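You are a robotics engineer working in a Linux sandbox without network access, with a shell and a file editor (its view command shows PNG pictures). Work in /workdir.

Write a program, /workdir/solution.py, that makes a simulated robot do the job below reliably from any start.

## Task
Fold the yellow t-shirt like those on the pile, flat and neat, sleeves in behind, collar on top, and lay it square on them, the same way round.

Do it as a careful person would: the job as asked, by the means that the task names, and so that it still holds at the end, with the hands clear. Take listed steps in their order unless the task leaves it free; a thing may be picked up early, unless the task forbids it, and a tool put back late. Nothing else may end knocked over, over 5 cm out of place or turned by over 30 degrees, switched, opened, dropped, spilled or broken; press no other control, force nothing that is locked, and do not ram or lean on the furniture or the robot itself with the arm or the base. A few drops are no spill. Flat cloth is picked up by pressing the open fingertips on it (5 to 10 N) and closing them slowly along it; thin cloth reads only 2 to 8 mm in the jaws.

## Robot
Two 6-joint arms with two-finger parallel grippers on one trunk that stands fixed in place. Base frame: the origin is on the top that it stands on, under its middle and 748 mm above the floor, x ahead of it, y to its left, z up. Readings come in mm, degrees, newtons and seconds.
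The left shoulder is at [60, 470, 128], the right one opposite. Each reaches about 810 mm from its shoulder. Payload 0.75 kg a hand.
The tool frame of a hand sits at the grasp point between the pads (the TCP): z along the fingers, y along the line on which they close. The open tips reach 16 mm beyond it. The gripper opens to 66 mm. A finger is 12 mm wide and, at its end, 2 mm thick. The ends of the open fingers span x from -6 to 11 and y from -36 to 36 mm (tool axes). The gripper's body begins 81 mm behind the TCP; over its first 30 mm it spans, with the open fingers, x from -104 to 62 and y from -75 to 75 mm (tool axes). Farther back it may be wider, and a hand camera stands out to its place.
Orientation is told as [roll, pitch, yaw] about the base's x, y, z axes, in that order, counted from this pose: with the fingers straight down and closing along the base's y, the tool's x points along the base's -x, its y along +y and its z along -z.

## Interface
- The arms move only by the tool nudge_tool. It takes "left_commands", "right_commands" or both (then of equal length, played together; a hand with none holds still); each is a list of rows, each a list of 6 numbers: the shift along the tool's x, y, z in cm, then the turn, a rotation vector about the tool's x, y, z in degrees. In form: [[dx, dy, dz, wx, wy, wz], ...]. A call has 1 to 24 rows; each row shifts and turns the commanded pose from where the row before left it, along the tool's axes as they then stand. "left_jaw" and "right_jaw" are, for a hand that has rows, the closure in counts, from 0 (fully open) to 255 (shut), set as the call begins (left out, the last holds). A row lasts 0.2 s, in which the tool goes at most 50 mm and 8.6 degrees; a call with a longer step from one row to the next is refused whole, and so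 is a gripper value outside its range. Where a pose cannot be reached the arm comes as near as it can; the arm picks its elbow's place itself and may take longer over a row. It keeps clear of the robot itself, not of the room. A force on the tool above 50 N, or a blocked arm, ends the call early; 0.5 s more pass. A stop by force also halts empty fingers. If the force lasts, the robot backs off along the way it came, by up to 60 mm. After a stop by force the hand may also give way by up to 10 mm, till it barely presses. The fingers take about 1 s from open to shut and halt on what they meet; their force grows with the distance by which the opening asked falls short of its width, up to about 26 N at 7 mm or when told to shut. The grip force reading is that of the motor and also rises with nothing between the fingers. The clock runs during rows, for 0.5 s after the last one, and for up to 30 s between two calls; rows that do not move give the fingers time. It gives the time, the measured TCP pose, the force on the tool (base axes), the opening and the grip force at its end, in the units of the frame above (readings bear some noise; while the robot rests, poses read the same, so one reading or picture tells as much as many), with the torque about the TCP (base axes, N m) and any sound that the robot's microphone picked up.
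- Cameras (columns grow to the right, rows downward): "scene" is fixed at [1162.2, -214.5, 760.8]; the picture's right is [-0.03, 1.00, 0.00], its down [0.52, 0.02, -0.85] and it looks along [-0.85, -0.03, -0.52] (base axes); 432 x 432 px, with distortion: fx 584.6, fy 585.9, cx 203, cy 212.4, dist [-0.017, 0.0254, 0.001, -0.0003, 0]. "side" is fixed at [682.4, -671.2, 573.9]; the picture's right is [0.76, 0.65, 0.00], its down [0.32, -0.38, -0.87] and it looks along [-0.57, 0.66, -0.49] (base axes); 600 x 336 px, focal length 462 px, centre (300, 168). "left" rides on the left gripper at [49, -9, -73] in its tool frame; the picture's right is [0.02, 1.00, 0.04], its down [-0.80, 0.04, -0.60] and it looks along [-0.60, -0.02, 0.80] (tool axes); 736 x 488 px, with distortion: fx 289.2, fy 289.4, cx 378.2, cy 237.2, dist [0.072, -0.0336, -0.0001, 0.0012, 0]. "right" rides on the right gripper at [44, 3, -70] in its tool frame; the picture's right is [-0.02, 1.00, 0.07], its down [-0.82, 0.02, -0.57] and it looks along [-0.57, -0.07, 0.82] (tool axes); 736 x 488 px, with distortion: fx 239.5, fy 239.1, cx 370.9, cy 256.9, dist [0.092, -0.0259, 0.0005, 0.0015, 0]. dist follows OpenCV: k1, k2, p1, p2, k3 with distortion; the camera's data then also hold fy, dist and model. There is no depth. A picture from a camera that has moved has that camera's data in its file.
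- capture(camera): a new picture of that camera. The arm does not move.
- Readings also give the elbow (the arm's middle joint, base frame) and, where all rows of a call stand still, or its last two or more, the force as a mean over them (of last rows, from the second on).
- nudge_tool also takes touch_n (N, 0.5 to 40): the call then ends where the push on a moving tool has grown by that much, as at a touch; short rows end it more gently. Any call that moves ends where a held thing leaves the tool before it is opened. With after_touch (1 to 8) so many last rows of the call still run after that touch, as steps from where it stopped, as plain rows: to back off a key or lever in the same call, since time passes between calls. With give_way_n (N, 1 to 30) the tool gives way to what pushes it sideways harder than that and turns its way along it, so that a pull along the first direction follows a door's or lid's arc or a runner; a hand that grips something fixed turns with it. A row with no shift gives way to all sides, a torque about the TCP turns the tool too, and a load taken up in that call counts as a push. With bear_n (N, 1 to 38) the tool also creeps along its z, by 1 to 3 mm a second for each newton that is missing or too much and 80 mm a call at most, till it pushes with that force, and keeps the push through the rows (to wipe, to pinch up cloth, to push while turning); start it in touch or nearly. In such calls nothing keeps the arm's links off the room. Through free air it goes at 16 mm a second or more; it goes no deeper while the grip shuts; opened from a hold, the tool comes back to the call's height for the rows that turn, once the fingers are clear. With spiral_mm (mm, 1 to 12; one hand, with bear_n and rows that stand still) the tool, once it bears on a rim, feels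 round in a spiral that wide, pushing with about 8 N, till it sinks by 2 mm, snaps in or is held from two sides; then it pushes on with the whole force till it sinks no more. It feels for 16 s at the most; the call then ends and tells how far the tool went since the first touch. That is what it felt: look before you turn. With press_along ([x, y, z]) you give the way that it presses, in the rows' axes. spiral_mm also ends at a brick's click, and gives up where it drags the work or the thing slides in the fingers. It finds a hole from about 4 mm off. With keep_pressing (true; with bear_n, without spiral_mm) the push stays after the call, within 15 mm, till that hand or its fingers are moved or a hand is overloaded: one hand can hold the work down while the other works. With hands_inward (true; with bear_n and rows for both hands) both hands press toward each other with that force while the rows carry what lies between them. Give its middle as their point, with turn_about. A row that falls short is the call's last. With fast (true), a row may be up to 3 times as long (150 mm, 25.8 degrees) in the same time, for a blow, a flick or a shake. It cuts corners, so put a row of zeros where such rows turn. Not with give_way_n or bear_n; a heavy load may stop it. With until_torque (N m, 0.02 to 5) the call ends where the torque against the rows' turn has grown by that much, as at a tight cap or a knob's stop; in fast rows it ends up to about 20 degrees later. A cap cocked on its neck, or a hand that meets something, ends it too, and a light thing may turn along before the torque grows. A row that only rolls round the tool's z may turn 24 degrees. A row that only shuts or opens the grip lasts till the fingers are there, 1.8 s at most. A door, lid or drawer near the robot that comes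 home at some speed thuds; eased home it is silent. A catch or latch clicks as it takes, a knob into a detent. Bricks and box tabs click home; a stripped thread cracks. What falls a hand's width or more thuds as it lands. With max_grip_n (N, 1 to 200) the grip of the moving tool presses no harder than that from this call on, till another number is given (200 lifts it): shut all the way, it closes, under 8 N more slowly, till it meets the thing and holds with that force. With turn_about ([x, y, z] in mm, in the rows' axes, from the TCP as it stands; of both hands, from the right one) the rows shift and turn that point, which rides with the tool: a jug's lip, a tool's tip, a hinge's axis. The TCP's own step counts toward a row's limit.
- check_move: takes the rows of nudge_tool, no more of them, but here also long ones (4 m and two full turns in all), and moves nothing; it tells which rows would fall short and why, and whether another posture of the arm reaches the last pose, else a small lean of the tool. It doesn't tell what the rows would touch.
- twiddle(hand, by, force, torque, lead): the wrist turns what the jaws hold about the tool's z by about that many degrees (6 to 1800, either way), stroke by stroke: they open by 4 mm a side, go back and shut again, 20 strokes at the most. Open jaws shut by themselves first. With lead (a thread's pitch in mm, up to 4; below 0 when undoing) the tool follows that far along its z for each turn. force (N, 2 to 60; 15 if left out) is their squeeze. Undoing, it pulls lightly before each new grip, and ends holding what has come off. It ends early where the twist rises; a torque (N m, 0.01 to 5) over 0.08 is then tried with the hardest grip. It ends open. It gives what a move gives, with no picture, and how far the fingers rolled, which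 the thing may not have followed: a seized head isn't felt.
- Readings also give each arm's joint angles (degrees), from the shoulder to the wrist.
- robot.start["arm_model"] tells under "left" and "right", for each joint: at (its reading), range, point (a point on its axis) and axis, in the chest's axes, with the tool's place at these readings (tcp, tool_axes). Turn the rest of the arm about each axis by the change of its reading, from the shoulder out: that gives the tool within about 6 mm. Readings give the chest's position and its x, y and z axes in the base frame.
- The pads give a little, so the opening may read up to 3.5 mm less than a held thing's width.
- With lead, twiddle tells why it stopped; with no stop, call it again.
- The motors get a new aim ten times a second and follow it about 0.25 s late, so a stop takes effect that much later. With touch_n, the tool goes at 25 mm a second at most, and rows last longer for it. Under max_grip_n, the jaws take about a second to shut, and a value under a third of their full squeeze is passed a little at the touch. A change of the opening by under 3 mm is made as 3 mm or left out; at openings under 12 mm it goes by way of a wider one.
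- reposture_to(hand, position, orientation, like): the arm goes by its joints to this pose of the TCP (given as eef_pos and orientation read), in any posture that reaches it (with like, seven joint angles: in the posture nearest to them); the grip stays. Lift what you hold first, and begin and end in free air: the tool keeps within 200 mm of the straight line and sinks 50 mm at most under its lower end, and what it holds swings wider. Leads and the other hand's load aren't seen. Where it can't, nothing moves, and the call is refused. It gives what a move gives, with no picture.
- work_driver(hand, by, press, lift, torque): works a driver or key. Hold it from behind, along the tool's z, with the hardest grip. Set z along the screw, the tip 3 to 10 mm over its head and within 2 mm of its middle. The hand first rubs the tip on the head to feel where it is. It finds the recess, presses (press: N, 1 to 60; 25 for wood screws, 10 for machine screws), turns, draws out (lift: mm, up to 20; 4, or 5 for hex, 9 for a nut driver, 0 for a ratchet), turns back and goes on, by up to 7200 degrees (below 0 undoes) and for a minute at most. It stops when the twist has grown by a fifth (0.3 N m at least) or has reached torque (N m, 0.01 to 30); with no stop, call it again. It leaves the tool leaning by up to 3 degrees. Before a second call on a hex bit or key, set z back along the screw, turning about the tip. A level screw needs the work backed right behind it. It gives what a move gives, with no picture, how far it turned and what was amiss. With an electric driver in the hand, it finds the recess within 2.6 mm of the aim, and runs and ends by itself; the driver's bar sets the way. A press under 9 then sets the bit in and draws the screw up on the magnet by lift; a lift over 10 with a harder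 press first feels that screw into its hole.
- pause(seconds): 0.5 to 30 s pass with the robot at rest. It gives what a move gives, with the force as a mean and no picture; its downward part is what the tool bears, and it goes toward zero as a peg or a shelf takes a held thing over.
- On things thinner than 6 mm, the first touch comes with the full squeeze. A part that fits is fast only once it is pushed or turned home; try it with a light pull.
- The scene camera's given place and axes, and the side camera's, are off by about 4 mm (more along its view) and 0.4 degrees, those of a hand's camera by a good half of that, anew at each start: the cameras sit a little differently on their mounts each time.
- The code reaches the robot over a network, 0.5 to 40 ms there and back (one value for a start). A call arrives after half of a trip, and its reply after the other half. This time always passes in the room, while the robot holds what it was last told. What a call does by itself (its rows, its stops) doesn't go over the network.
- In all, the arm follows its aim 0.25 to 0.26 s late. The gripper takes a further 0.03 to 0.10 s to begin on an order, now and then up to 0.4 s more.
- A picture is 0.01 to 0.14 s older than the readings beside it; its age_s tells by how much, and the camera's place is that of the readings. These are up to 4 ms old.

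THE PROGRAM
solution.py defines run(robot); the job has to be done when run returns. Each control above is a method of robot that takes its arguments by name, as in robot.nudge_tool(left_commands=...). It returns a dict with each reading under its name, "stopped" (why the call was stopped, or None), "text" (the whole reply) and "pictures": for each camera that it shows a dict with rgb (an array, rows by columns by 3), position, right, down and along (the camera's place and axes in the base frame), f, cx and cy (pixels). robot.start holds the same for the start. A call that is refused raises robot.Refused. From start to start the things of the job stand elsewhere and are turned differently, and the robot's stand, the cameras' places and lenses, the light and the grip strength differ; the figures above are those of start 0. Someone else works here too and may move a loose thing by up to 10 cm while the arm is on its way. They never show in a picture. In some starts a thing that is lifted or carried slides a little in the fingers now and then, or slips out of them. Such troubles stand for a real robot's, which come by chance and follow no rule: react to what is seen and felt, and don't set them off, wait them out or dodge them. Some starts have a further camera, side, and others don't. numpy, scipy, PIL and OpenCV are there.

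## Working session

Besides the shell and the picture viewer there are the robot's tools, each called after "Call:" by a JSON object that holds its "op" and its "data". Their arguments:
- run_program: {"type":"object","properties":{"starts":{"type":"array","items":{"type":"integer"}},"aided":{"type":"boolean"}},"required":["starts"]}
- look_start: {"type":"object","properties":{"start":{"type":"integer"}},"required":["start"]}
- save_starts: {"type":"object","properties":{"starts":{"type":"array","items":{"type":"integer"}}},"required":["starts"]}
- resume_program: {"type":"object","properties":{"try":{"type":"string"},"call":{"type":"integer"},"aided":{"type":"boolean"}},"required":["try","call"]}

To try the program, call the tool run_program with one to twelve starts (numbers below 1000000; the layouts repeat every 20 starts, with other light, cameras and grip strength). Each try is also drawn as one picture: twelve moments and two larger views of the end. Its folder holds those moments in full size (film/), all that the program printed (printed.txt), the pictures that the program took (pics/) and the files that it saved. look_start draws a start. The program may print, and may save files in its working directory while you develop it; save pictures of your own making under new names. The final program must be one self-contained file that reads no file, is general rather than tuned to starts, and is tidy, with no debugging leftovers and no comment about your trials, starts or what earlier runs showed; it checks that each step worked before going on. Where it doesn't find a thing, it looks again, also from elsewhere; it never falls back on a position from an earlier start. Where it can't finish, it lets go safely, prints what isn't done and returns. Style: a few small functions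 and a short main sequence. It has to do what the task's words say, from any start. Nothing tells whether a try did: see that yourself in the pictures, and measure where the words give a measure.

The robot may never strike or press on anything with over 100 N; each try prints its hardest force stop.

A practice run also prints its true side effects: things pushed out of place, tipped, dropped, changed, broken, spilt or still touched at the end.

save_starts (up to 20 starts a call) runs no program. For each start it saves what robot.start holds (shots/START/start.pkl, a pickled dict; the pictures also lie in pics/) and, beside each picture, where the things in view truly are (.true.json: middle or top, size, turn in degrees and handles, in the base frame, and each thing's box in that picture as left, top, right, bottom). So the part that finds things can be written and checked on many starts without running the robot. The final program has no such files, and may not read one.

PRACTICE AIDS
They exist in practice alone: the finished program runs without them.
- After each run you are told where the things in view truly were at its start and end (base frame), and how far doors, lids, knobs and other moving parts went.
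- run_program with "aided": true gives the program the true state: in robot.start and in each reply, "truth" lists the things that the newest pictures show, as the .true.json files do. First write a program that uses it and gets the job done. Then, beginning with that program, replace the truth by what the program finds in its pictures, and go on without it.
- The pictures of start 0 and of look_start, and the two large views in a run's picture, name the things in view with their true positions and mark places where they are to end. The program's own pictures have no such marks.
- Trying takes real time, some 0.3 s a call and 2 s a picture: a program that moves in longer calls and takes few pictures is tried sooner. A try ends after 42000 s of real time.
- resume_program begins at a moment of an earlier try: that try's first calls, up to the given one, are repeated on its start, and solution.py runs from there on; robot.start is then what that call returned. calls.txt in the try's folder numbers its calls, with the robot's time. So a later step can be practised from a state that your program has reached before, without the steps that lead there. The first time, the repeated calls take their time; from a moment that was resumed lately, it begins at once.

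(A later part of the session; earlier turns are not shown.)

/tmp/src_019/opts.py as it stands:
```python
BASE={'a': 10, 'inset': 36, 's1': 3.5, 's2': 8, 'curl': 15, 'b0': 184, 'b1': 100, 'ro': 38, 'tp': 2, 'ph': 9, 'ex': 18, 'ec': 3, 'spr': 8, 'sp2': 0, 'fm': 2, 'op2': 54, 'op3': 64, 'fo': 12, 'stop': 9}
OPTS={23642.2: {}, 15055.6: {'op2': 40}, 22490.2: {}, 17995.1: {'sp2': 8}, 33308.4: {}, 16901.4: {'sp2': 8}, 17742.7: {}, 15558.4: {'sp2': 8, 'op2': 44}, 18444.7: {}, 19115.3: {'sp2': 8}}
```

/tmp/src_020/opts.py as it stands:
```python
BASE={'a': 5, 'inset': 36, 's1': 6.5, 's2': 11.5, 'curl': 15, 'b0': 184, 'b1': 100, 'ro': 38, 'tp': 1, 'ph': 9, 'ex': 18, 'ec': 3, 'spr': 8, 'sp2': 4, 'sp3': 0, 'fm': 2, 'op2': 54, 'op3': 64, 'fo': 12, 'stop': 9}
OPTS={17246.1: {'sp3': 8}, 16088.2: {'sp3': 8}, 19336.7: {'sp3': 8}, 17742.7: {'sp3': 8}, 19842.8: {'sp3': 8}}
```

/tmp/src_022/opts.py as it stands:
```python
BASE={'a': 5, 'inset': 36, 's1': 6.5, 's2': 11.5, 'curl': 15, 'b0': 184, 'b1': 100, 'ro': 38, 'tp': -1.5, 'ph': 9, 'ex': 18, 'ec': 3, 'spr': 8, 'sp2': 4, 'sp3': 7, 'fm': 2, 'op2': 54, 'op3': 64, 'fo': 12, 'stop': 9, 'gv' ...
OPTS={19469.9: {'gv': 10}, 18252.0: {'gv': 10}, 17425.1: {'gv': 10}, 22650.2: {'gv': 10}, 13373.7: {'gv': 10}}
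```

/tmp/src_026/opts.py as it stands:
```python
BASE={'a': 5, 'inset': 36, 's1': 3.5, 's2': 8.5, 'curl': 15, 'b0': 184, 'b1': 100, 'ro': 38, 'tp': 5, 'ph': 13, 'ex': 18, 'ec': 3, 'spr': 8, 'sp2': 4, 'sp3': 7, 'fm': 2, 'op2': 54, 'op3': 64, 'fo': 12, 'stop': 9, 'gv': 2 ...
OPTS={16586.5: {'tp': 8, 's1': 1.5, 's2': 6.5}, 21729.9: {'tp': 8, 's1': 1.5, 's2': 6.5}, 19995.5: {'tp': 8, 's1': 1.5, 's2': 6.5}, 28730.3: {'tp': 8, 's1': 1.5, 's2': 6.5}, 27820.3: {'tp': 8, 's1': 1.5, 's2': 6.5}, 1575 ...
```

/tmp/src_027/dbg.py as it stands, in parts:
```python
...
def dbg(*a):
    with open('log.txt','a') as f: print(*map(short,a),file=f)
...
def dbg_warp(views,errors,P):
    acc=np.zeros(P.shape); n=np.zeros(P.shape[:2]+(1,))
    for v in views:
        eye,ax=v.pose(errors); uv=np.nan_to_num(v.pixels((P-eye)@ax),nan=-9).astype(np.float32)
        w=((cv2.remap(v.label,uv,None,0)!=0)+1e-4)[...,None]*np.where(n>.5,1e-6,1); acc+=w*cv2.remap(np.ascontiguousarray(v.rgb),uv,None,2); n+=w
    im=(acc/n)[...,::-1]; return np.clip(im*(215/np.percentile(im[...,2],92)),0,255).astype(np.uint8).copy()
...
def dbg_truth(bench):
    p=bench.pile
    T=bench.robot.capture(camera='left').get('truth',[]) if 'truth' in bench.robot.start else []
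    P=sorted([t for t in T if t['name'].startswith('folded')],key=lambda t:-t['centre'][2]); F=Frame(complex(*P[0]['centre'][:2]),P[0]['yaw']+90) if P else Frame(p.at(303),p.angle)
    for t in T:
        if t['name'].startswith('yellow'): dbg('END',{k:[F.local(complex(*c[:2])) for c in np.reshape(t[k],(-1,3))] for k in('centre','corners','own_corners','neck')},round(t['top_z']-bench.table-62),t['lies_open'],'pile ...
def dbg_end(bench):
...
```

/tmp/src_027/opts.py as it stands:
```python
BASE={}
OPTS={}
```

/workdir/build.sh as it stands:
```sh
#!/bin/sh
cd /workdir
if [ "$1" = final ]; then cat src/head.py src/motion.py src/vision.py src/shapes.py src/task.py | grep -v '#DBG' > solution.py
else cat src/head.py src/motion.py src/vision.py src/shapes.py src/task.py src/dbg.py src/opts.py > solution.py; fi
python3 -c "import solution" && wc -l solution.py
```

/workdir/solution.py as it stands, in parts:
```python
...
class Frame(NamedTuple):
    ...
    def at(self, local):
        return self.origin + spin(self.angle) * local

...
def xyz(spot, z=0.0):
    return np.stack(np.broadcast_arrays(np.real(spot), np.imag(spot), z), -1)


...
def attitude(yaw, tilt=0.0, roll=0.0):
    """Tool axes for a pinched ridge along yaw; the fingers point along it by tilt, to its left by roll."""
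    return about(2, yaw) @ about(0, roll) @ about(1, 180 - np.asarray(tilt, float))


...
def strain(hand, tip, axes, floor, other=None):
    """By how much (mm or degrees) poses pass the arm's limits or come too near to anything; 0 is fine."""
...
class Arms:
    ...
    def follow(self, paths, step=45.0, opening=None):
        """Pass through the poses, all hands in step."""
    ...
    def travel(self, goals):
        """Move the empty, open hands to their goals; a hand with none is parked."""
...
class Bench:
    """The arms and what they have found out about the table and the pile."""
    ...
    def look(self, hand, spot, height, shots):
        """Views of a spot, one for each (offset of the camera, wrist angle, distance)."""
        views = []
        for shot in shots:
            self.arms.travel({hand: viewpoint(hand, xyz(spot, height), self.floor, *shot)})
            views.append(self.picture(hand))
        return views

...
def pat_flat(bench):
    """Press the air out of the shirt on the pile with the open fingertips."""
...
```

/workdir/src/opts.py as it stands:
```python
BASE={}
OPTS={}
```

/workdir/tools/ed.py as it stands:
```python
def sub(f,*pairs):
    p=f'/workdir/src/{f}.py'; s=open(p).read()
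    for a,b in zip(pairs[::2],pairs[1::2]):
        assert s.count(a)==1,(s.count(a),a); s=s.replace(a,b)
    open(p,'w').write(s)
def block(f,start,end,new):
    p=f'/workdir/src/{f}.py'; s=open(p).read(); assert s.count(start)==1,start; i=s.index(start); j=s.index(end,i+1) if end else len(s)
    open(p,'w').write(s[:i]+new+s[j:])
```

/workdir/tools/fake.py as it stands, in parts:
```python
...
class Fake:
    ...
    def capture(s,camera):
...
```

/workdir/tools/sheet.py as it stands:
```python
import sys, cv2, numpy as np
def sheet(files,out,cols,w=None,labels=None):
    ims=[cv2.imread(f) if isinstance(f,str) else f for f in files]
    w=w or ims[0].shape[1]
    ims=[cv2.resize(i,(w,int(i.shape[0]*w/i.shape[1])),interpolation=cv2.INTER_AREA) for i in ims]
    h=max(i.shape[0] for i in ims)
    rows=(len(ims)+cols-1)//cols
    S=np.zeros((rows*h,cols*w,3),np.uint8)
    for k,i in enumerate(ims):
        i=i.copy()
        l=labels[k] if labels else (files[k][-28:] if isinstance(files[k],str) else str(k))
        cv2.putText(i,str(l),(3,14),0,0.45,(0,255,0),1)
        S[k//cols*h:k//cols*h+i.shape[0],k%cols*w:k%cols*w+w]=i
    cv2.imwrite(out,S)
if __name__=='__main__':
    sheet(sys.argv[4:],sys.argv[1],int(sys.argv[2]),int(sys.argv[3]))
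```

```bash
cd /workdir && cat src/exp.py; grep -E "^(calib|pile|END|print)" runs/027_start410/log.txt runs/027_start416/log.txt | cut -c1-420; tail -42 runs/027_start416/calls.txt | tr '\n' ';'; echo; tail -32 runs/027_start416/log.txt | cut -c1-150
```

```text
def run(robot):
    bench=Bench(robot); dbg_start(bench); kept=[]; old=bench.picture
    def pic(hand):
        v=old(hand); kept.append(v); return v
    bench.picture=pic; bench.survey(); n0=len(kept)
    frame,_=bench.plan(kept[:-3],bench.table+5).search(SHIRT,avoid=bench.pile.at(FOLDED))
    for hand in ('right','left'):
        sh=complex(*SHOULDER[hand][:2]); d=bench.shirt_spot-sh; a=np.angle(d,deg=True)
        for reach,z,tilt,tw in ((640,260,50,30),(640,260,50,-30),(abs(d)+60,200,52,0)):
            bench.arms.travel({hand:(xyz(sh+reach*spin(a),z),attitude(a+tw,tilt))}); bench.picture(hand)
    for z in (168,110):
        bench.arms.travel({hand:(xyz(bench.pile.at(330+55j*way),bench.pile_top+z),attitude(bench.pile.angle-90*way,52,0 if way<0 else min(0,landing(bench,48)[1]))) for hand,way in zip(HANDS,(-1,1))})
        for hand in HANDS: bench.picture(hand)
    pickle.dump(dict(views=[{k:(x.astype(np.int8) if k=='label' else x.astype(np.float16) if k=='glow' else x) for k,x in v.__dict__.items()} for v in kept],n0=n0,errors=bench.arms.errors,table=bench.table,pile=tuple(bench.pile),top=bench.pile_top,shirt=tuple(frame),lean=landing(bench,48)[1]),open('data.pkl','wb'))
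    bench.arms.travel({})
runs/027_start410/log.txt:calib {left:[ 0.5 -0.  -0.2 -2.   0.7  0.5 -0.5  0.7 -1.9  0.2  0.   0. ] right:[-1.2 -0.6  0.5 -1.3  2.  -3.3 -2.  -2.8  2.4  0.2 -0.2 -0. ]} -6.7 0.83
runs/027_start410/log.txt:pile [(515,25) 147.1] (261,189) 0.67 50.3 81.1 208.5
runs/027_start410/log.txt:pile [(515,25) 147.3] (260,189) 0.76 48.3 81.6 207.5
runs/027_start410/log.txt:END {centre:[(-8,-0)] corners:[(69,103) (-91,78) (-85,-74) (92,-70)] own_corners:[(82,49) (66,-43) (57,-14) (30,-13)] neck:[(87,12)]} 49 0.28 pile (3,1) 17
runs/027_start410/log.txt:print (13,-1) 30.0 26.5
runs/027_start410/log.txt:END {centre:[(-7,-2)] corners:[(70,104) (-95,75) (-89,-76) (94,-78)] own_corners:[(83,51) (68,-43) (59,-15) (32,-13)] neck:[(91,13)]} 37 0.30 pile (-1,2) 14
runs/027_start416/log.txt:calib {left:[ 0.9 -0.   0.4 -2.2 -1.6  0.  -2.9  0.1 -4.8  0.2  0.1  0. ] right:[-1.1 -0.  -0.2  2.1 -0.7  0.2  0.2  1.8  3.5 -0.1 -0.3 -0. ]} -2.2 0.64
runs/027_start416/log.txt:pile [(446,348) -149.8] (185,195) 0.70 45.8 83.2 206.0
runs/027_start416/log.txt:pile [(446,348) -149.8] (185,195) 0.77 45.8 83.4 206.5
runs/027_start416/log.txt:END {centre:[(-8,-2)] corners:[(66,-103) (84,87) (-80,84) (-89,-77)] own_corners:[(70,51) (48,-62) (49,12) (39,-6)] neck:[(87,-6)]} 34 0.29 pile (-1,3) 14
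runs/027_start416/log.txt:print (12,-7) 23.0 23.5
runs/027_start416/log.txt:END {centre:[(-8,-4)] corners:[(66,-107) (80,90) (-86,82) (-96,-77)] own_corners:[(74,51) (47,-68) (50,8) (40,-6)] neck:[(90,-9)]} 33 0.30 pile (-1,3) 11
81 184.0 s capture;82 187.2 s nudge_tool;83 187.2 s capture;84 194.2 s nudge_tool;85 196.4 s nudge_tool;86 196.4 s capture;87 196.4 s capture;88 198.8 s nudge_tool;89 201.0 s nudge_tool;90 208.1 s nudge_tool;91 213.5 s nudge_tool;92 216.8 s nudge_tool;93 216.8 s capture;94 216.8 s capture;95 220.3 s nudge_tool;96 220.3 s capture;97 220.4 s capture;98 221.7 s nudge_tool;99 223.4 s nudge_tool;100 228.8 s nudge_tool;101 228.8 s capture;102 228.8 s capture;103 233.6 s nudge_tool;104 238.9 s nudge_tool;105 244.2 s nudge_tool;106 249.5 s nudge_tool;107 250.5 s nudge_tool;108 255.8 s nudge_tool;109 257.4 s nudge_tool;110 257.4 s capture;111 261.0 s nudge_tool;112 261.0 s capture;113 264.2 s nudge_tool;114 264.2 s capture;115 264.6 s capture;116 268.6 s nudge_tool;117 268.6 s capture;118 271.5 s nudge_tool;119 271.5 s capture;120 276.2 s nudge_tool;121 276.2 s capture;122 280.8 s nudge_tool;
left leans [[0 37 0] [0 52 -15] [0 52 -30] [0 52 -22] [0 52 0] [0 52 0] [0 52 0] [0 52 7] [0 52 30] [0 37 30]] strain 0.00
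right leans [[0 37 0] [0 52 0] [0 52 -15] [0 52 -22] [0 52 -15] [0 52 -7] [0 52 -7] [0 52 -7] [0 52 -7] [0 52 -7]] strain 0.00
[564] t194.2 l [267 -90 161] e [-4  2 -8] 2 Fz -1.9 w 65.4 | r [ 397 -203  186] e [-1 -2  0] 1 Fz -1.5 w 65.5 | 
[565] t196.4 l [ 285 -124   50] e [-1  2 -5] 1 Fz 1.3 w 65.4 | r [ 372 -146   50] e [ 2 -1  3] 0 Fz 1.8 w 65.5 | 
close look 0.01 {left:[(285,-124) -14.3 37.5] right:[(372,-146) -194.3 37.5]}
[569] t198.8 l [ 285 -124   50] e [-1  2 -7] 1 Fz 1.4 w 65.4 | r [ 372 -146   50] e [ 2 -1  3] 0 Fz 0.7 w 65.5 | 
[579] t201.0 l [ 285 -124   -9] e [ 3 -3 13] 2 Fz 13.2 w 62.4 | r [ 372 -146   -5] e [3 0 7] 0 Fz 9.6 w 62.8 | 
[683] t208.1 l [ 285 -124   -9] e [ 4 -3 13] 2 Fz 10.4 w 7.0 | r [ 372 -146   -5] e [2 1 8] 0 Fz 10.8 w 6.6 | 
[748] t213.5 l [254 -20 265] e [  1  -2 -16] 2 Fz 1.2 w 6.5 | r [340 -65 265] e [  0   0 -13] 2 Fz 2.1 w 6.5 | 
[785] t216.8 l [ 82 189 241] e [-2  1 -3] 1 Fz 1.6 w 6.5 | r [135 107 241] e [-5 -1 -6] 2 Fz 1.3 w 6.3 | 
   T {own_corners:[[124.0 104.0 73.0] [79.0 206.0 71.0] [96.0 134.0 114.0] [107.0 155.0 110.0]] neck:[76.0 135.0 73.0] top_z:257.0}
[852] t220.3 l [222 270  77] e [1 0 3] 1 Fz 2.5 w 6.3 | r [275 188  77] e [-4 -1 -4] 1 Fz 1.6 w 6.5 | 
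   T {own_corners:[[148.0 119.0 63.0] [111.0 228.0 71.0] [147.0 163.0 75.0] [146.0 183.0 62.0]] neck:[104.0 159.0 58.0] top_z:97.0}
[882] t221.7 l [222 270  80] e [ 1  4 -2] 1 Fz -0.9 w 38.1 | r [275 188 103] e [ -2  -3 -14] 2 Fz -0.9 w 38.4 | 
[900] t223.4 l [185 286 158] e [ 2  5 -6] 2 Fz -2.7 w 38.2 | r [295 149 176] e [  1  -2 -24] 3 Fz -1.7 w 38.4 | 
[904] t228.8 l [192 188 269] e [-3  3 -3] 1 Fz -3.3 w 66.0 | r [ 330 -520  280] e [ 5 -1 -1] 1 Fz 1.9 w 66.0 | 
END {centre:[(-8,-2)] corners:[(66,-103) (84,87) (-80,84) (-89,-77)] own_corners:[(70,51) (48,-62) (49,12) (39,-6)] neck:[(87,-6)]} 34 0.29 pile (-1,3
[909] t233.6 l [147 197 106] e [0 3 2] 1 Fz 1.6 w 66.0 | r [ 330 -520  280] e [ 5 -1 -1] 1 Fz 1.3 w 66.0 | 
[993] t238.9 l [178 187 106] e [-1  1 -4] 1 Fz 0.2 w 66.0 | 
[1042] t244.2 l [214 190 106] e [-1  6 -8] 2 Fz -2.6 w 66.0 | 
[1080] t249.5 l [259 216  82] e [-1  8 -7] 2 Fz -1.9 w 66.0 | 
[1085] t250.5 l [259 216 106] e [-1  7 -8] 2 Fz -3.1 w 66.0 | 
[1088] t255.8 l [226 270 302] e [-2  3 -6] 1 Fz -2.8 w 66.0 | r [ 330 -520  280] e [ 5 -1 -1] 1 Fz 1.3 w 66.0 | 
[1089] t257.4 l [212 284 335] e [-1  1 -5] 1 Fz -2.9 w 66.0 | r [ 330 -520  280] e [ 5 -1 -1] 1 Fz 1.5 w 66.0 | 
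[1092] t261.0 l [192 188 269] e [-3  3 -2] 1 Fz -2.6 w 66.0 | r [ 330 -520  280] e [ 5 -1 -1] 1 Fz 2.6 w 66.0 | 
[1095] t264.2 l [157 167 306] e [-4  2 -4] 1 Fz -1.9 w 66.0 | r [ 330 -520  280] e [ 5 -1 -1] 1 Fz 2.4 w 66.0 | 
print (12,-7) 23.0 23.5
END {centre:[(-8,-4)] corners:[(66,-107) (80,90) (-86,82) (-96,-77)] own_corners:[(74,51) (47,-68) (50,8) (40,-6)] neck:[(90,-9)]} 33 0.30 pile (-1,3)
[1099] t268.6 l [176 216 310] e [-3 -1 -3] 1 Fz 2.8 w 66.0 | r [ 330 -520  280] e [ 5 -1 -1] 1 Fz 1.5 w 66.0 | 
[1102] t271.5 l [169 298 288] e [-2  1  0] 1 Fz 2.9 w 66.0 | r [ 330 -520  280] e [ 5 -1 -1] 1 Fz 2.5 w 66.0 | 
[1105] t276.2 l [330 430 280] e [-5  1  1] 0 Fz -1.7 w 66.0 | r [296  31 209] e [-2 -3 -4] 1 Fz -1.6 w 66.0 | 
[1108] t280.8 l [330 430 280] e [-5  1  1] 0 Fz -1.6 w 66.0 | r [ 330 -520  280] e [ 4 -2  0] 1 Fz 1.1 w 66.0 | 
```

```bash
cd /workdir && cp -r src /tmp/src_028 && cat > src/exp.py <<'E'

def restore(robot,lines):
    bench=Bench(robot); nums=lambda s:np.array(list(map(float,re.findall(r'-?\d+\.?\d*',s))))
    c,p=map(nums,lines); bench.arms.errors={'left':c[:12],'right':c[12:24]}; bench.table=c[24]
    bench.pile=Frame(complex(p[0],p[1]),p[2]); bench.pile_top,bench.half_width,bench.pile_end=p[-3:]; bench.pile_print=bench.pile.at(250)
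    return bench
def top(bench,name):
    p=bench.pile; z=bench.pile_top+18
    views=bench.look('left',p.at(300),z,[(0,0,380)])
    L=np.arange(440,165,-.5)[:,None]+1j*np.arange(135,-135,-.5); im=dbg_warp(views,bench.arms.errors,xyz(p.at(L),z))
    cv2.rectangle(im,(90,75),(450,473),(0,0,255),2); cv2.imwrite(f'x_{name}.png',im); dbg(name); dbg_truth(bench)
def square_up(bench,to,height,lean):
    for side in (1,-1):
        tips=xyz(bench.pile.at(350+1j*side*np.array([128,128,to,to,to+20,to+20])),bench.pile_top+np.array([60,height,height,height,height,60]))
        axes=min(attitude(bench.pile.angle+side*np.array([-90,90]),np.array([lean,-lean])),key=lambda way:strain("left",tips,way,bench.floor).sum())
        dbg('strain',strain("left",tips,axes,bench.floor))
        bench.arms.travel({"left":(tips[0],axes)})
        bench.arms.follow({"left":[(tip,axes) for tip in tips[:4]]},12,46)
        bench.robot.capture(camera='left')
        bench.arms.follow({"left":[(tip,axes) for tip in tips[4:]]},12)
def run(robot):
    bench=restore(robot,LINES); dbg('VAR')
    top(bench,'0')
    square_up(bench,88,0,0); top(bench,'1')
    square_up(bench,76,5,0); top(bench,'2')
    pat_flat(bench); top(bench,'3')
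    dbg_end(bench); bench.arms.travel({})
E
cat > exp.sh <<'E'
#!/bin/sh
cd /workdir; ./build.sh; cat src/exp.py >> solution.py
python3 - $1 >> solution.py <<'P'
import sys
L=open(f'/workdir/runs/{sys.argv[1]}/log.txt').read().split('\n')
print('LINES=',[[l for l in L if l.startswith(k)][-1] for k in('calib','pile')])
P
E
chmod +x exp.sh; ./exp.sh 027_start416; for n in 410 415 412 418 408; do echo $n $(grep -B1 -m1 "^END" runs/027_start$n/log.txt | head -1 | cut -d' ' -f2); done
```

```text
1056 solution.py
410 t255.9
415 t247.6
412 t234.2
418 t280.0
408 t266.8
```

Call:
{"op": "resume_program", "data": {"try": "027_start416", "call": 102, "aided": true}}

```text
start 416: the program ran to its end; ended at 314 s after 41 calls; force stops 0; side effects: none; picture: runs/028_start416/film.png
truly, at the start (base frame, mm): yellow t-shirt middle [295.0, -188.0, -3.0], its own corners (two of the hem, then the upper outer ends) [[77.0, -56.0, -3.0], [104.0, -356.0, -2.0], [416.0, -409.0, -2.0], [375.0, 50.0, -2.0]], the middle of its top edge [474.0, -172.0, -3.0], 100% lying open; folded yellow t-shirt middle [182.0, 197.0, 46.0], turned 120.0 degrees; folded yellow t-shirt middle [185.0, 192.0, 25.0], turned 121.0 degrees; folded yellow t-shirt middle [187.0, 198.0, 5.0], turned 119.0 degrees
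truly, at the end (base frame, mm): yellow t-shirt middle [204.0, 203.0, 67.0], its own corners (two of the hem, then the upper outer ends) [[173.0, 109.0, 59.0], [127.0, 216.0, 66.0], [173.0, 156.0, 66.0], [165.0, 177.0, 61.0]], the middle of its top edge [121.0, 149.0, 58.0], 29% lying open; folded yellow t-shirt middle [199.0, 195.0, 46.0], turned 127.0 degrees; folded yellow t-shirt middle [188.0, 191.0, 25.0], turned 122.0 degrees; folded yellow t-shirt middle [189.0, 197.0, 5.0], turned 119.0 degrees
```

```bash
cd /workdir && grep -E "^(END|strain|[0-3]$)" runs/028_start416/log.txt | cut -c1-170; python3 tools/sheet.py view/a.png 4 350 runs/028_start416/x_*.png $(ls runs/028_start416/pics/*left.png | tail -16 | sed -n '3,4p;7,8p')
```

```text
0
END {centre:[(-8,-2)] corners:[(66,-103) (84,87) (-80,84) (-89,-77)] own_corners:[(70,51) (48,-62) (49,12) (39,-6)] neck:[(87,-6)]} 31 0.29 pile (-1,2) 14
strain [0. 0. 0. 0. 0. 0.]
strain [0. 0. 0. 0. 0. 0.]
1
END {centre:[(-9,-2)] corners:[(78,-88) (84,84) (-80,84) (-91,-76)] own_corners:[(70,50) (48,-58) (49,11) (38,-7)] neck:[(87,-7)]} 35 0.28 pile (4,-2) 14
strain [0. 0. 0. 0. 0. 0.]
strain [0. 0. 0. 0. 0. 0.]
2
END {centre:[(-10,-1)] corners:[(73,-90) (82,84) (-80,87) (-92,-74)] own_corners:[(69,50) (46,-57) (48,12) (38,-6)] neck:[(87,-6)]} 35 0.28 pile (12,-9) 14
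3
END {centre:[(-9,-3)] corners:[(77,-94) (86,81) (-83,86) (-96,-76)] own_corners:[(73,53) (45,-60) (44,15) (38,-6)] neck:[(90,-10)]} 30 0.29 pile (12,-9) 11
```

View /workdir/view/a.png

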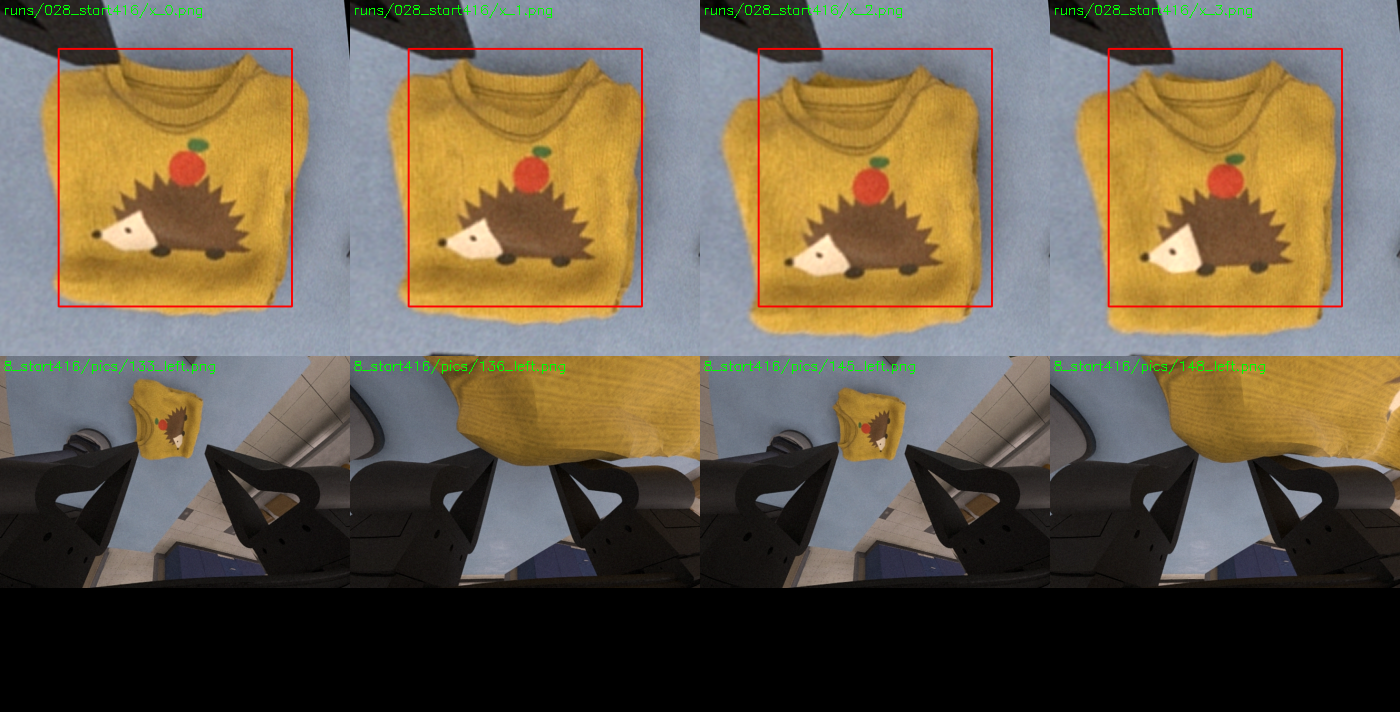

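```bash
cd /workdir && cat tools/t2reg.py; for d in runs/027_*; do echo "== $d"; grep -E "^(edges [12]|line|strip|place)" $d/log.txt | awk '/^edges 1/{e1=$0;next} /^edges 2/{e2=$0;next} /^line/{if(e1)print e1; e1=""} {print}' | tr '\n' ' ' | cut -c1-260; echo; done
```

```text
import sys,glob,re,numpy as np
np.set_printoptions(precision=1,suppress=True)
def nums(s): return np.array(list(map(float,re.findall(r'-?\d+\.?\d*|nan',s))))
R=[]
for run in sys.argv[1:]:
  for d in sorted(glob.glob(f'/workdir/runs/{run}_*')):
    L=open(d+'/log.txt').read().split('\n'); f=lambda k:[nums(x) for x in L if x.startswith(k)]
    e1,e2,ln=f('edges 1')[-1],f('edges 2')[-1],f('line'); a1=np.linspace(ln[0][1],ln[0][3],3); a2=-np.linspace(ln[-1][1],ln[-1][3],3); a1=a2-5 if len(ln[-1])<5 else ln[0][4]*np.array([.955,1,1.045])
    R.append(np.r_[int(d.split('start')[1]),e1[3:6]-a1,e2[3:6]-a1,e2[6:9]-a2,e1[2],e2[2]])
R=np.array([r for r in R if np.isfinite(r).all()]); print('mean',R.mean(0)[1:]); print('sd',R.std(0)[1:])
x=R[:,1:4].mean(1); l=R[:,4:7].mean(1); r=R[:,7:10].mean(1)
for nm,y in (('left2',l),('right2',r),('total',l+r)): p=np.polyfit(x,y,1); print(nm,p,'sd %.1f -> %.1f'%(y.std(),(y-np.polyval(p,x)).std()))
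for k in range(3):
    y=R[:,4+k]+R[:,7+k]; A=np.c_[R[:,1:4],np.ones(len(R))]; p=np.linalg.lstsq(A,y,rcond=None)[0]; print(k,p,'sd %.1f -> %.1f'%(y.std(),(y-A@p).std()))
for i in np.argsort(l+r)[[0,1,2,3,-6,-5,-4,-3,-2,-1]]: print(R[i].round())
== runs/027_start400
line [(28,76) (348,84)] place (267,-132) -97.5 43.0 edges 1 (262,-6) [74.5 74.5 80.5] line [(30,-78) (348,-85)] strip -5.5 -6.5 -4.5 0.24 

== runs/027_start401
line [(28,77) (349,85)] place (303,-150) -105.0 117.0 edges 1 (257,-3) [59.5 65.5 72.5] line [(31,-89) (345,-97)] strip -5.5 -4.5 -3.5 -0.16 

== runs/027_start403
line [(32,77) (347,84)] place (267,-132) -97.5 42.4 edges 1 (260,-3) [77.5 78.5 82.5] line [(30,-77) (350,-85)] strip -0.50 0.50 -4.5 0.14 

== runs/027_start404
line [(28,76) (351,84)] place (267,-150) -105.0 79.2 edges 1 (260,-5) [68.5 73.5 78.5] line [(31,-82) (350,-89)] strip -4.5 -6.5 -5.5 -0.05 

== runs/027_start406
line [(28,76) (350,85)] place (249,-186) -120.0 141.8 edges 1 (260,-5) [68.5 78.5 83.5] line [(33,-77) (352,-85)] strip -4.5 -5.5 -3.5 0.47 

== runs/027_start408
line [(35,71) (350,86)] place (321,-150) -105.0 114.5 edges 1 (260,-4) [62.5 71.5 74.5] line [(36,-82) (349,-90)] strip -6.5 -5.5 0.50 -0.34 

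== runs/027_start410
line [(43,75) (351,84)] place (267,-186) -112.5 121.1 edges 1 (258,-8) [65.5 70.5 84.5] line [(33,-83) (350,-91)] strip -4.5 -3.5 -0.50 0.01 

== runs/027_start412
line [(29,77) (350,83)] place (267,-96) -90.0 4.4 edges 1 (261,-7) [65.5 66.5 76.5] line [(28,-88) (346,-96)] strip 1.50 1.50 -3.5 -0.09 

== runs/027_start415
line [(27,78) (348,87)] place (357,-114) -97.5 85.6 edges 1 (262,-4) [79.5 73.5 77.5] line [(32,-85) (348,-93)] strip 2.5 2.5 -2.5 -0.06 

== runs/027_start416
line [(28,78) (351,87)] place (321,-150) -105.0 120.6 edges 1 (259,-6) [69.5 69.5 76.5] line [(31,-88) (344,-97)] strip -1.50 -0.50 -4.5 0.35 

== runs/027_start418
line [(35,79) (348,88)] place (267,-132) -97.5 40.9 edges 1 (260,-6) [72.5 72.5 79.5] line [(30,-88) (346,-97)] strip -1.50 -2.5 -6.5 0.15 

== runs/027_start419
```

```bash
cd /workdir && python3 - <<'E'
exec(open('tools/ed.py').read())
block('exp',"    top(bench,'0')",None,'''    top(bench,'0')
    square_up(bench,90,5,0); top(bench,'1')
    pat_flat(bench); top(bench,'3')
    dbg_end(bench); bench.arms.travel({})
''')
E
./exp.sh 027_start415; for p in 410:255.9 415:247.6 412:234.2 418:280.0 408:266.8; do echo $p $(grep " ${p#*:} s" runs/027_start${p%:*}/calls.txt); done
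```

```text
1056 solution.py
410:255.9 119 255.9 s nudge_tool 120 255.9 s capture 121 255.9 s capture
415:247.6 110 247.6 s nudge_tool 111 247.6 s capture 112 247.6 s capture
412:234.2 105 234.2 s nudge_tool 106 234.2 s capture 107 234.2 s capture
418:280.0 127 280.0 s nudge_tool 128 280.0 s capture 129 280.0 s capture
408:266.8 121 266.8 s nudge_tool 122 266.8 s capture
```

Call:
{"op": "resume_program", "data": {"try": "027_start415", "call": 112, "aided": true}}

```text
start 415: the program ran to its end; ended at 318 s after 32 calls; force stops 0; side effects: none; picture: runs/029_start415/film.png
truly, at the start (base frame, mm): yellow t-shirt middle [334.0, -137.0, -6.0], its own corners (two of the hem, then the upper outer ends) [[92.0, -151.0, -8.0], [278.0, -386.0, -7.0], [356.0, -171.0, 6.0], [285.0, 101.0, -7.0]], the middle of its top edge [487.0, -34.0, -8.0], 92% lying open; folded yellow t-shirt middle [140.0, 198.0, 41.0], turned 131.0 degrees; folded yellow t-shirt middle [145.0, 192.0, 21.0], turned 133.0 degrees; folded yellow t-shirt middle [143.0, 201.0, 1.0], turned 130.0 degrees
truly, at the end (base frame, mm): yellow t-shirt middle [150.0, 211.0, 63.0], its own corners (two of the hem, then the upper outer ends) [[110.0, 104.0, 58.0], [64.0, 192.0, 59.0], [99.0, 183.0, 62.0], [111.0, 197.0, 62.0]], the middle of its top edge [78.0, 145.0, 54.0], 30% lying open; folded yellow t-shirt middle [141.0, 198.0, 41.0], turned 132.0 degrees; folded yellow t-shirt middle [145.0, 192.0, 21.0], turned 133.0 degrees; folded yellow t-shirt middle [143.0, 201.0, 1.0], turned 130.0 degrees
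```

```bash
cd /workdir && ./exp.sh 027_start410
```

```text
1056 solution.py
```

Call:
{"op": "resume_program", "data": {"try": "027_start410", "call": 121, "aided": true}}

```text
start 410: the program ran to its end; ended at 334 s after 33 calls; force stops 0; side effects: none; picture: runs/030_start410/film.png
truly, at the start (base frame, mm): yellow t-shirt middle [246.0, -187.0, -5.0], its own corners (two of the hem, then the upper outer ends) [[123.0, -175.0, 16.0], [41.0, -335.0, -5.0], [348.0, -411.0, -7.0], [339.0, 48.0, -6.0]], the middle of its top edge [424.0, -180.0, -7.0], 97% lying open; folded yellow t-shirt middle [263.0, 188.0, 42.0], turned 58.0 degrees; folded yellow t-shirt middle [265.0, 183.0, 22.0], turned 59.0 degrees; folded yellow t-shirt middle [273.0, 183.0, 1.0], turned 56.0 degrees
truly, at the end (base frame, mm): yellow t-shirt middle [270.0, 185.0, 68.0], its own corners (two of the hem, then the upper outer ends) [[167.0, 191.0, 61.0], [229.0, 260.0, 62.0], [222.0, 232.0, 64.0], [244.0, 215.0, 58.0]], the middle of its top edge [182.0, 225.0, 54.0], 29% lying open; folded yellow t-shirt middle [263.0, 188.0, 42.0], turned 58.0 degrees; folded yellow t-shirt middle [265.0, 183.0, 22.0], turned 59.0 degrees; folded yellow t-shirt middle [274.0, 183.0, 1.0], turned 56.0 degrees
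```

```bash
cd /workdir && grep -hE "^(END)" runs/029_*/log.txt runs/030_*/log.txt | cut -c1-170; python3 tools/sheet.py view/a.png 5 280 runs/029_*/x_*.png runs/029_*/end_side*.png runs/030_*/x_*.png runs/030_*/end_side*.png
```

```text
END {centre:[(-15,-2)] corners:[(63,-94) (72,93) (-89,87) (-94,-79)] own_corners:[(85,51) (59,-46) (40,-16) (21,-18)] neck:[(79,-1)]} 36 0.29 pile (2,-0) 14
END {centre:[(-15,-3)] corners:[(64,-94) (72,92) (-89,86) (-94,-80)] own_corners:[(86,51) (59,-46) (41,-16) (23,-18)] neck:[(81,-1)]} 36 0.29 pile (3,-1) 14
END {centre:[(-15,-4)] corners:[(62,-96) (68,96) (-91,86) (-104,-76)] own_corners:[(86,49) (61,-47) (41,-17) (23,-19)] neck:[(82,-3)]} 27 0.30 pile (3,-1) 12
END {centre:[(-8,-0)] corners:[(69,103) (-91,78) (-85,-74) (92,-70)] own_corners:[(82,49) (66,-43) (57,-14) (30,-13)] neck:[(87,12)]} 46 0.28 pile (3,1) 17
END {centre:[(-8,-0)] corners:[(69,101) (-91,78) (-84,-75) (92,-70)] own_corners:[(83,48) (66,-43) (57,-14) (30,-13)] neck:[(87,11)]} 46 0.28 pile (3,1) 17
END {centre:[(-8,-1)] corners:[(69,101) (-93,77) (-90,-75) (93,-73)] own_corners:[(83,48) (67,-43) (58,-16) (30,-13)] neck:[(88,12)]} 39 0.29 pile (3,1) 16
```

View /workdir/view/a.png

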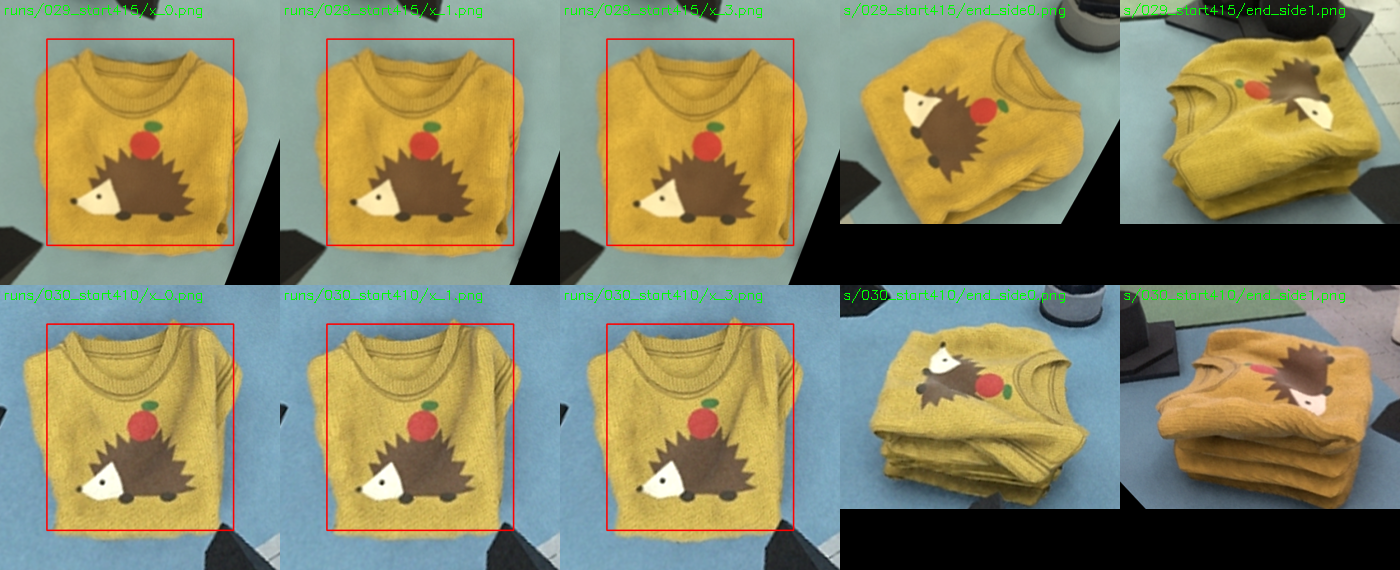

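```bash
cd /workdir && python3 - <<'E'
import sys,glob; sys.path.insert(0,'tools')
from sheet import sheet
f=[]
for n,r in((410,'030'),(415,'029')):
    f+=[sorted(glob.glob(f'runs/027_start{n}/plan*shirt.png'))[-1],f'runs/{r}_start{n}/end_top.png',f'runs/{r}_start{n}/end_side0.png']
sheet(f,'view/a.png',3,480)
E
```

```text
(no output)
```

View /workdir/view/a.png

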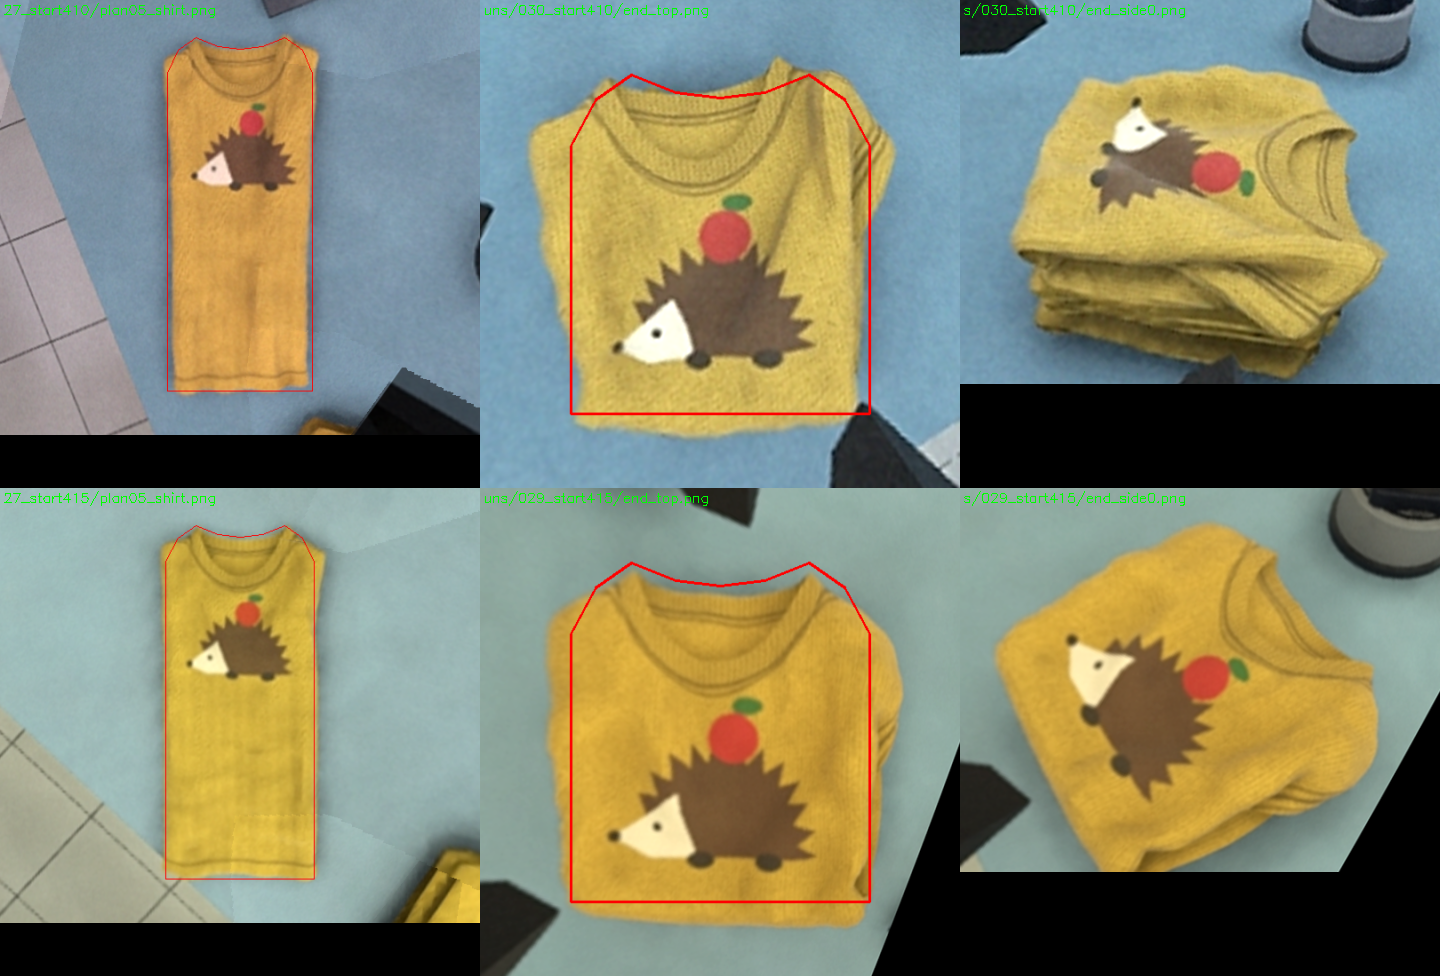

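```bash
cd /workdir && cat > tools/prof.py <<'E'
import sys,glob,re,cv2,numpy as np
from scipy import ndimage
np.set_printoptions(precision=0,suppress=True,linewidth=200)
def mask(f,c):
    b,g,r=cv2.split(cv2.GaussianBlur(cv2.imread(f).astype(np.float32),(0,0),1)+6); y=np.log(g/b)
    m=ndimage.binary_fill_holes(y>0.45*np.percentile(y,90)); lb,_=ndimage.label(m); return lb==lb[c]
for run in sys.argv[1:]:
    S=[];F=[]
    for d in sorted(glob.glob(f'/workdir/runs/{run}_*')):
        try: m=mask(sorted(glob.glob(d+'/plan*shirt.png'))[-1],(300,270)); e=mask(d+'/end_top.png',(200,200))
        except: continue
        S.append([[270-np.flatnonzero(m[440-a])[0],np.flatnonzero(m[440-a])[-1]-269] for a in range(20,361,34)])
        F.append([[135-np.flatnonzero(e[2*(440-a)])[0]/2,np.flatnonzero(e[2*(440-a)])[-1]/2-134.5] for a in range(225,366,20)])
    S=np.array(S);F=np.array(F); print(run,len(S))
    for k,n in enumerate('LR'): print(' ',n,'strip',S[...,k].mean(0),'final',F[...,k].mean(0),'sd',F[...,k].std(0))
    print('  width',np.sort(F.max(1).sum(1)))
E
python3 tools/prof.py 022 024 025 026 027
```

```text
022 12
  L strip [84. 86. 83. 82. 82. 82. 82. 82. 83. 83. 83.] final [83. 84. 86. 87. 92. 91. 92. 89.] sd [7. 7. 6. 7. 8. 8. 7. 8.]
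  R strip [87. 87. 86. 84. 84. 83. 83. 83. 83. 84. 82.] final [83. 86. 88. 91. 93. 96. 97. 92.] sd [ 7.  8.  7.  7.  8.  9. 10.  7.]
  width [179. 180. 180. 184. 186. 186. 190. 193. 202. 205. 206. 207.]
024 12
  L strip [84. 82. 81. 81. 81. 81. 81. 81. 83. 82. 83.] final [82. 82. 83. 86. 88. 88. 89. 87.] sd [ 4.  4.  6.  7.  8.  8.  9. 10.]
  R strip [84. 83. 82. 82. 82. 82. 81. 82. 82. 84. 84.] final [82. 85. 88. 91. 94. 98. 99. 92.] sd [5. 5. 6. 6. 7. 8. 8. 8.]
  width [178. 180. 183. 185. 188. 190. 191. 192. 193. 194. 196. 214.]
025 0Traceback (most recent call last):
  File "/workdir/tools/prof.py", line 15, in <module>
    for k,n in enumerate('LR'): print(' ',n,'strip',S[...,k].mean(0),'final',F[...,k].mean(0),'sd',F[...,k].std(0))
                                                    ~^^^^^^^
IndexError: index 0 is out of bounds for axis 0 with size 0
```

```bash
cd /workdir && python3 tools/prof.py 021 023 026 027; cat tools/opts.py
```

```text
021 0
import pickle,numpy as np
def write(base,by_start):
    O={}
    for n,v in by_start.items():
        s=pickle.load(open(f'/workdir/shots/{n}/start.pkl','rb')); O[round(float(np.dot(s['pictures']['scene']['position'],[1,7,31])),1)]=v
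    assert len(O)==len(by_start)
    open('/workdir/src/opts.py','w').write(f'BASE={base}\nOPTS={O}\n')Traceback (most recent call last):
  File "/workdir/tools/prof.py", line 15, in <module>
    for k,n in enumerate('LR'): print(' ',n,'strip',S[...,k].mean(0),'final',F[...,k].mean(0),'sd',F[...,k].std(0))
                                                    ~^^^^^^^
IndexError: index 0 is out of bounds for axis 0 with size 0
```

```bash
cd /workdir && python3 tools/prof.py 026 027 020 019
```

```text
026 12
  L strip [80. 78. 78. 78. 79. 80. 81. 81. 84. 85. 86.] final [80. 82. 85. 88. 92. 93. 95. 92.] sd [7. 8. 8. 8. 8. 8. 8. 7.]
  R strip [80. 80. 80. 80. 81. 81. 82. 82. 84. 86. 87.] final [81. 84. 86. 90. 92. 95. 94. 92.] sd [5. 4. 5. 5. 5. 6. 9. 8.]
  width [174. 182. 186. 189. 192. 194. 194. 196. 196. 196. 198. 210.]
027 11
  L strip [79. 77. 77. 77. 78. 78. 79. 80. 81. 83. 84.] final [78. 81. 84. 86. 91. 92. 93. 92.] sd [7. 6. 7. 8. 7. 7. 7. 7.]
  R strip [79. 78. 78. 77. 78. 78. 79. 79. 80. 83. 85.] final [80. 82. 84. 86. 89. 92. 93. 92.] sd [2. 4. 5. 5. 6. 7. 7. 7.]
  width [170. 172. 181. 184. 186. 187. 190. 195. 200. 202. 204.]
020 12
  L strip [83. 83. 82. 82. 81. 82. 82. 82. 83. 84. 85.] final [76. 78. 80. 84. 87. 89. 91. 86.] sd [ 7.  6.  7.  8.  9.  9. 10. 10.]
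  R strip [86. 85. 84. 83. 83. 82. 83. 83. 83. 85. 86.] final [ 83.  87.  90.  93.  97. 100. 101.  97.] sd [6. 5. 6. 6. 8. 9. 9. 9.]
  width [184. 184. 184. 186. 187. 187. 188. 192. 194. 202. 202. 220.]
019 12
  L strip [80. 80. 78. 78. 77. 78. 78. 78. 79. 80. 80.] final [74. 75. 76. 77. 80. 80. 80. 78.] sd [7. 6. 6. 6. 6. 5. 5. 7.]
  R strip [80. 80. 79. 78. 78. 77. 77. 78. 78. 80. 81.] final [79. 82. 86. 89. 91. 94. 96. 95.] sd [3. 4. 5. 5. 5. 6. 7. 7.]
  width [160. 162. 172. 176. 176. 176. 180. 182. 183. 184. 188. 198.]
```

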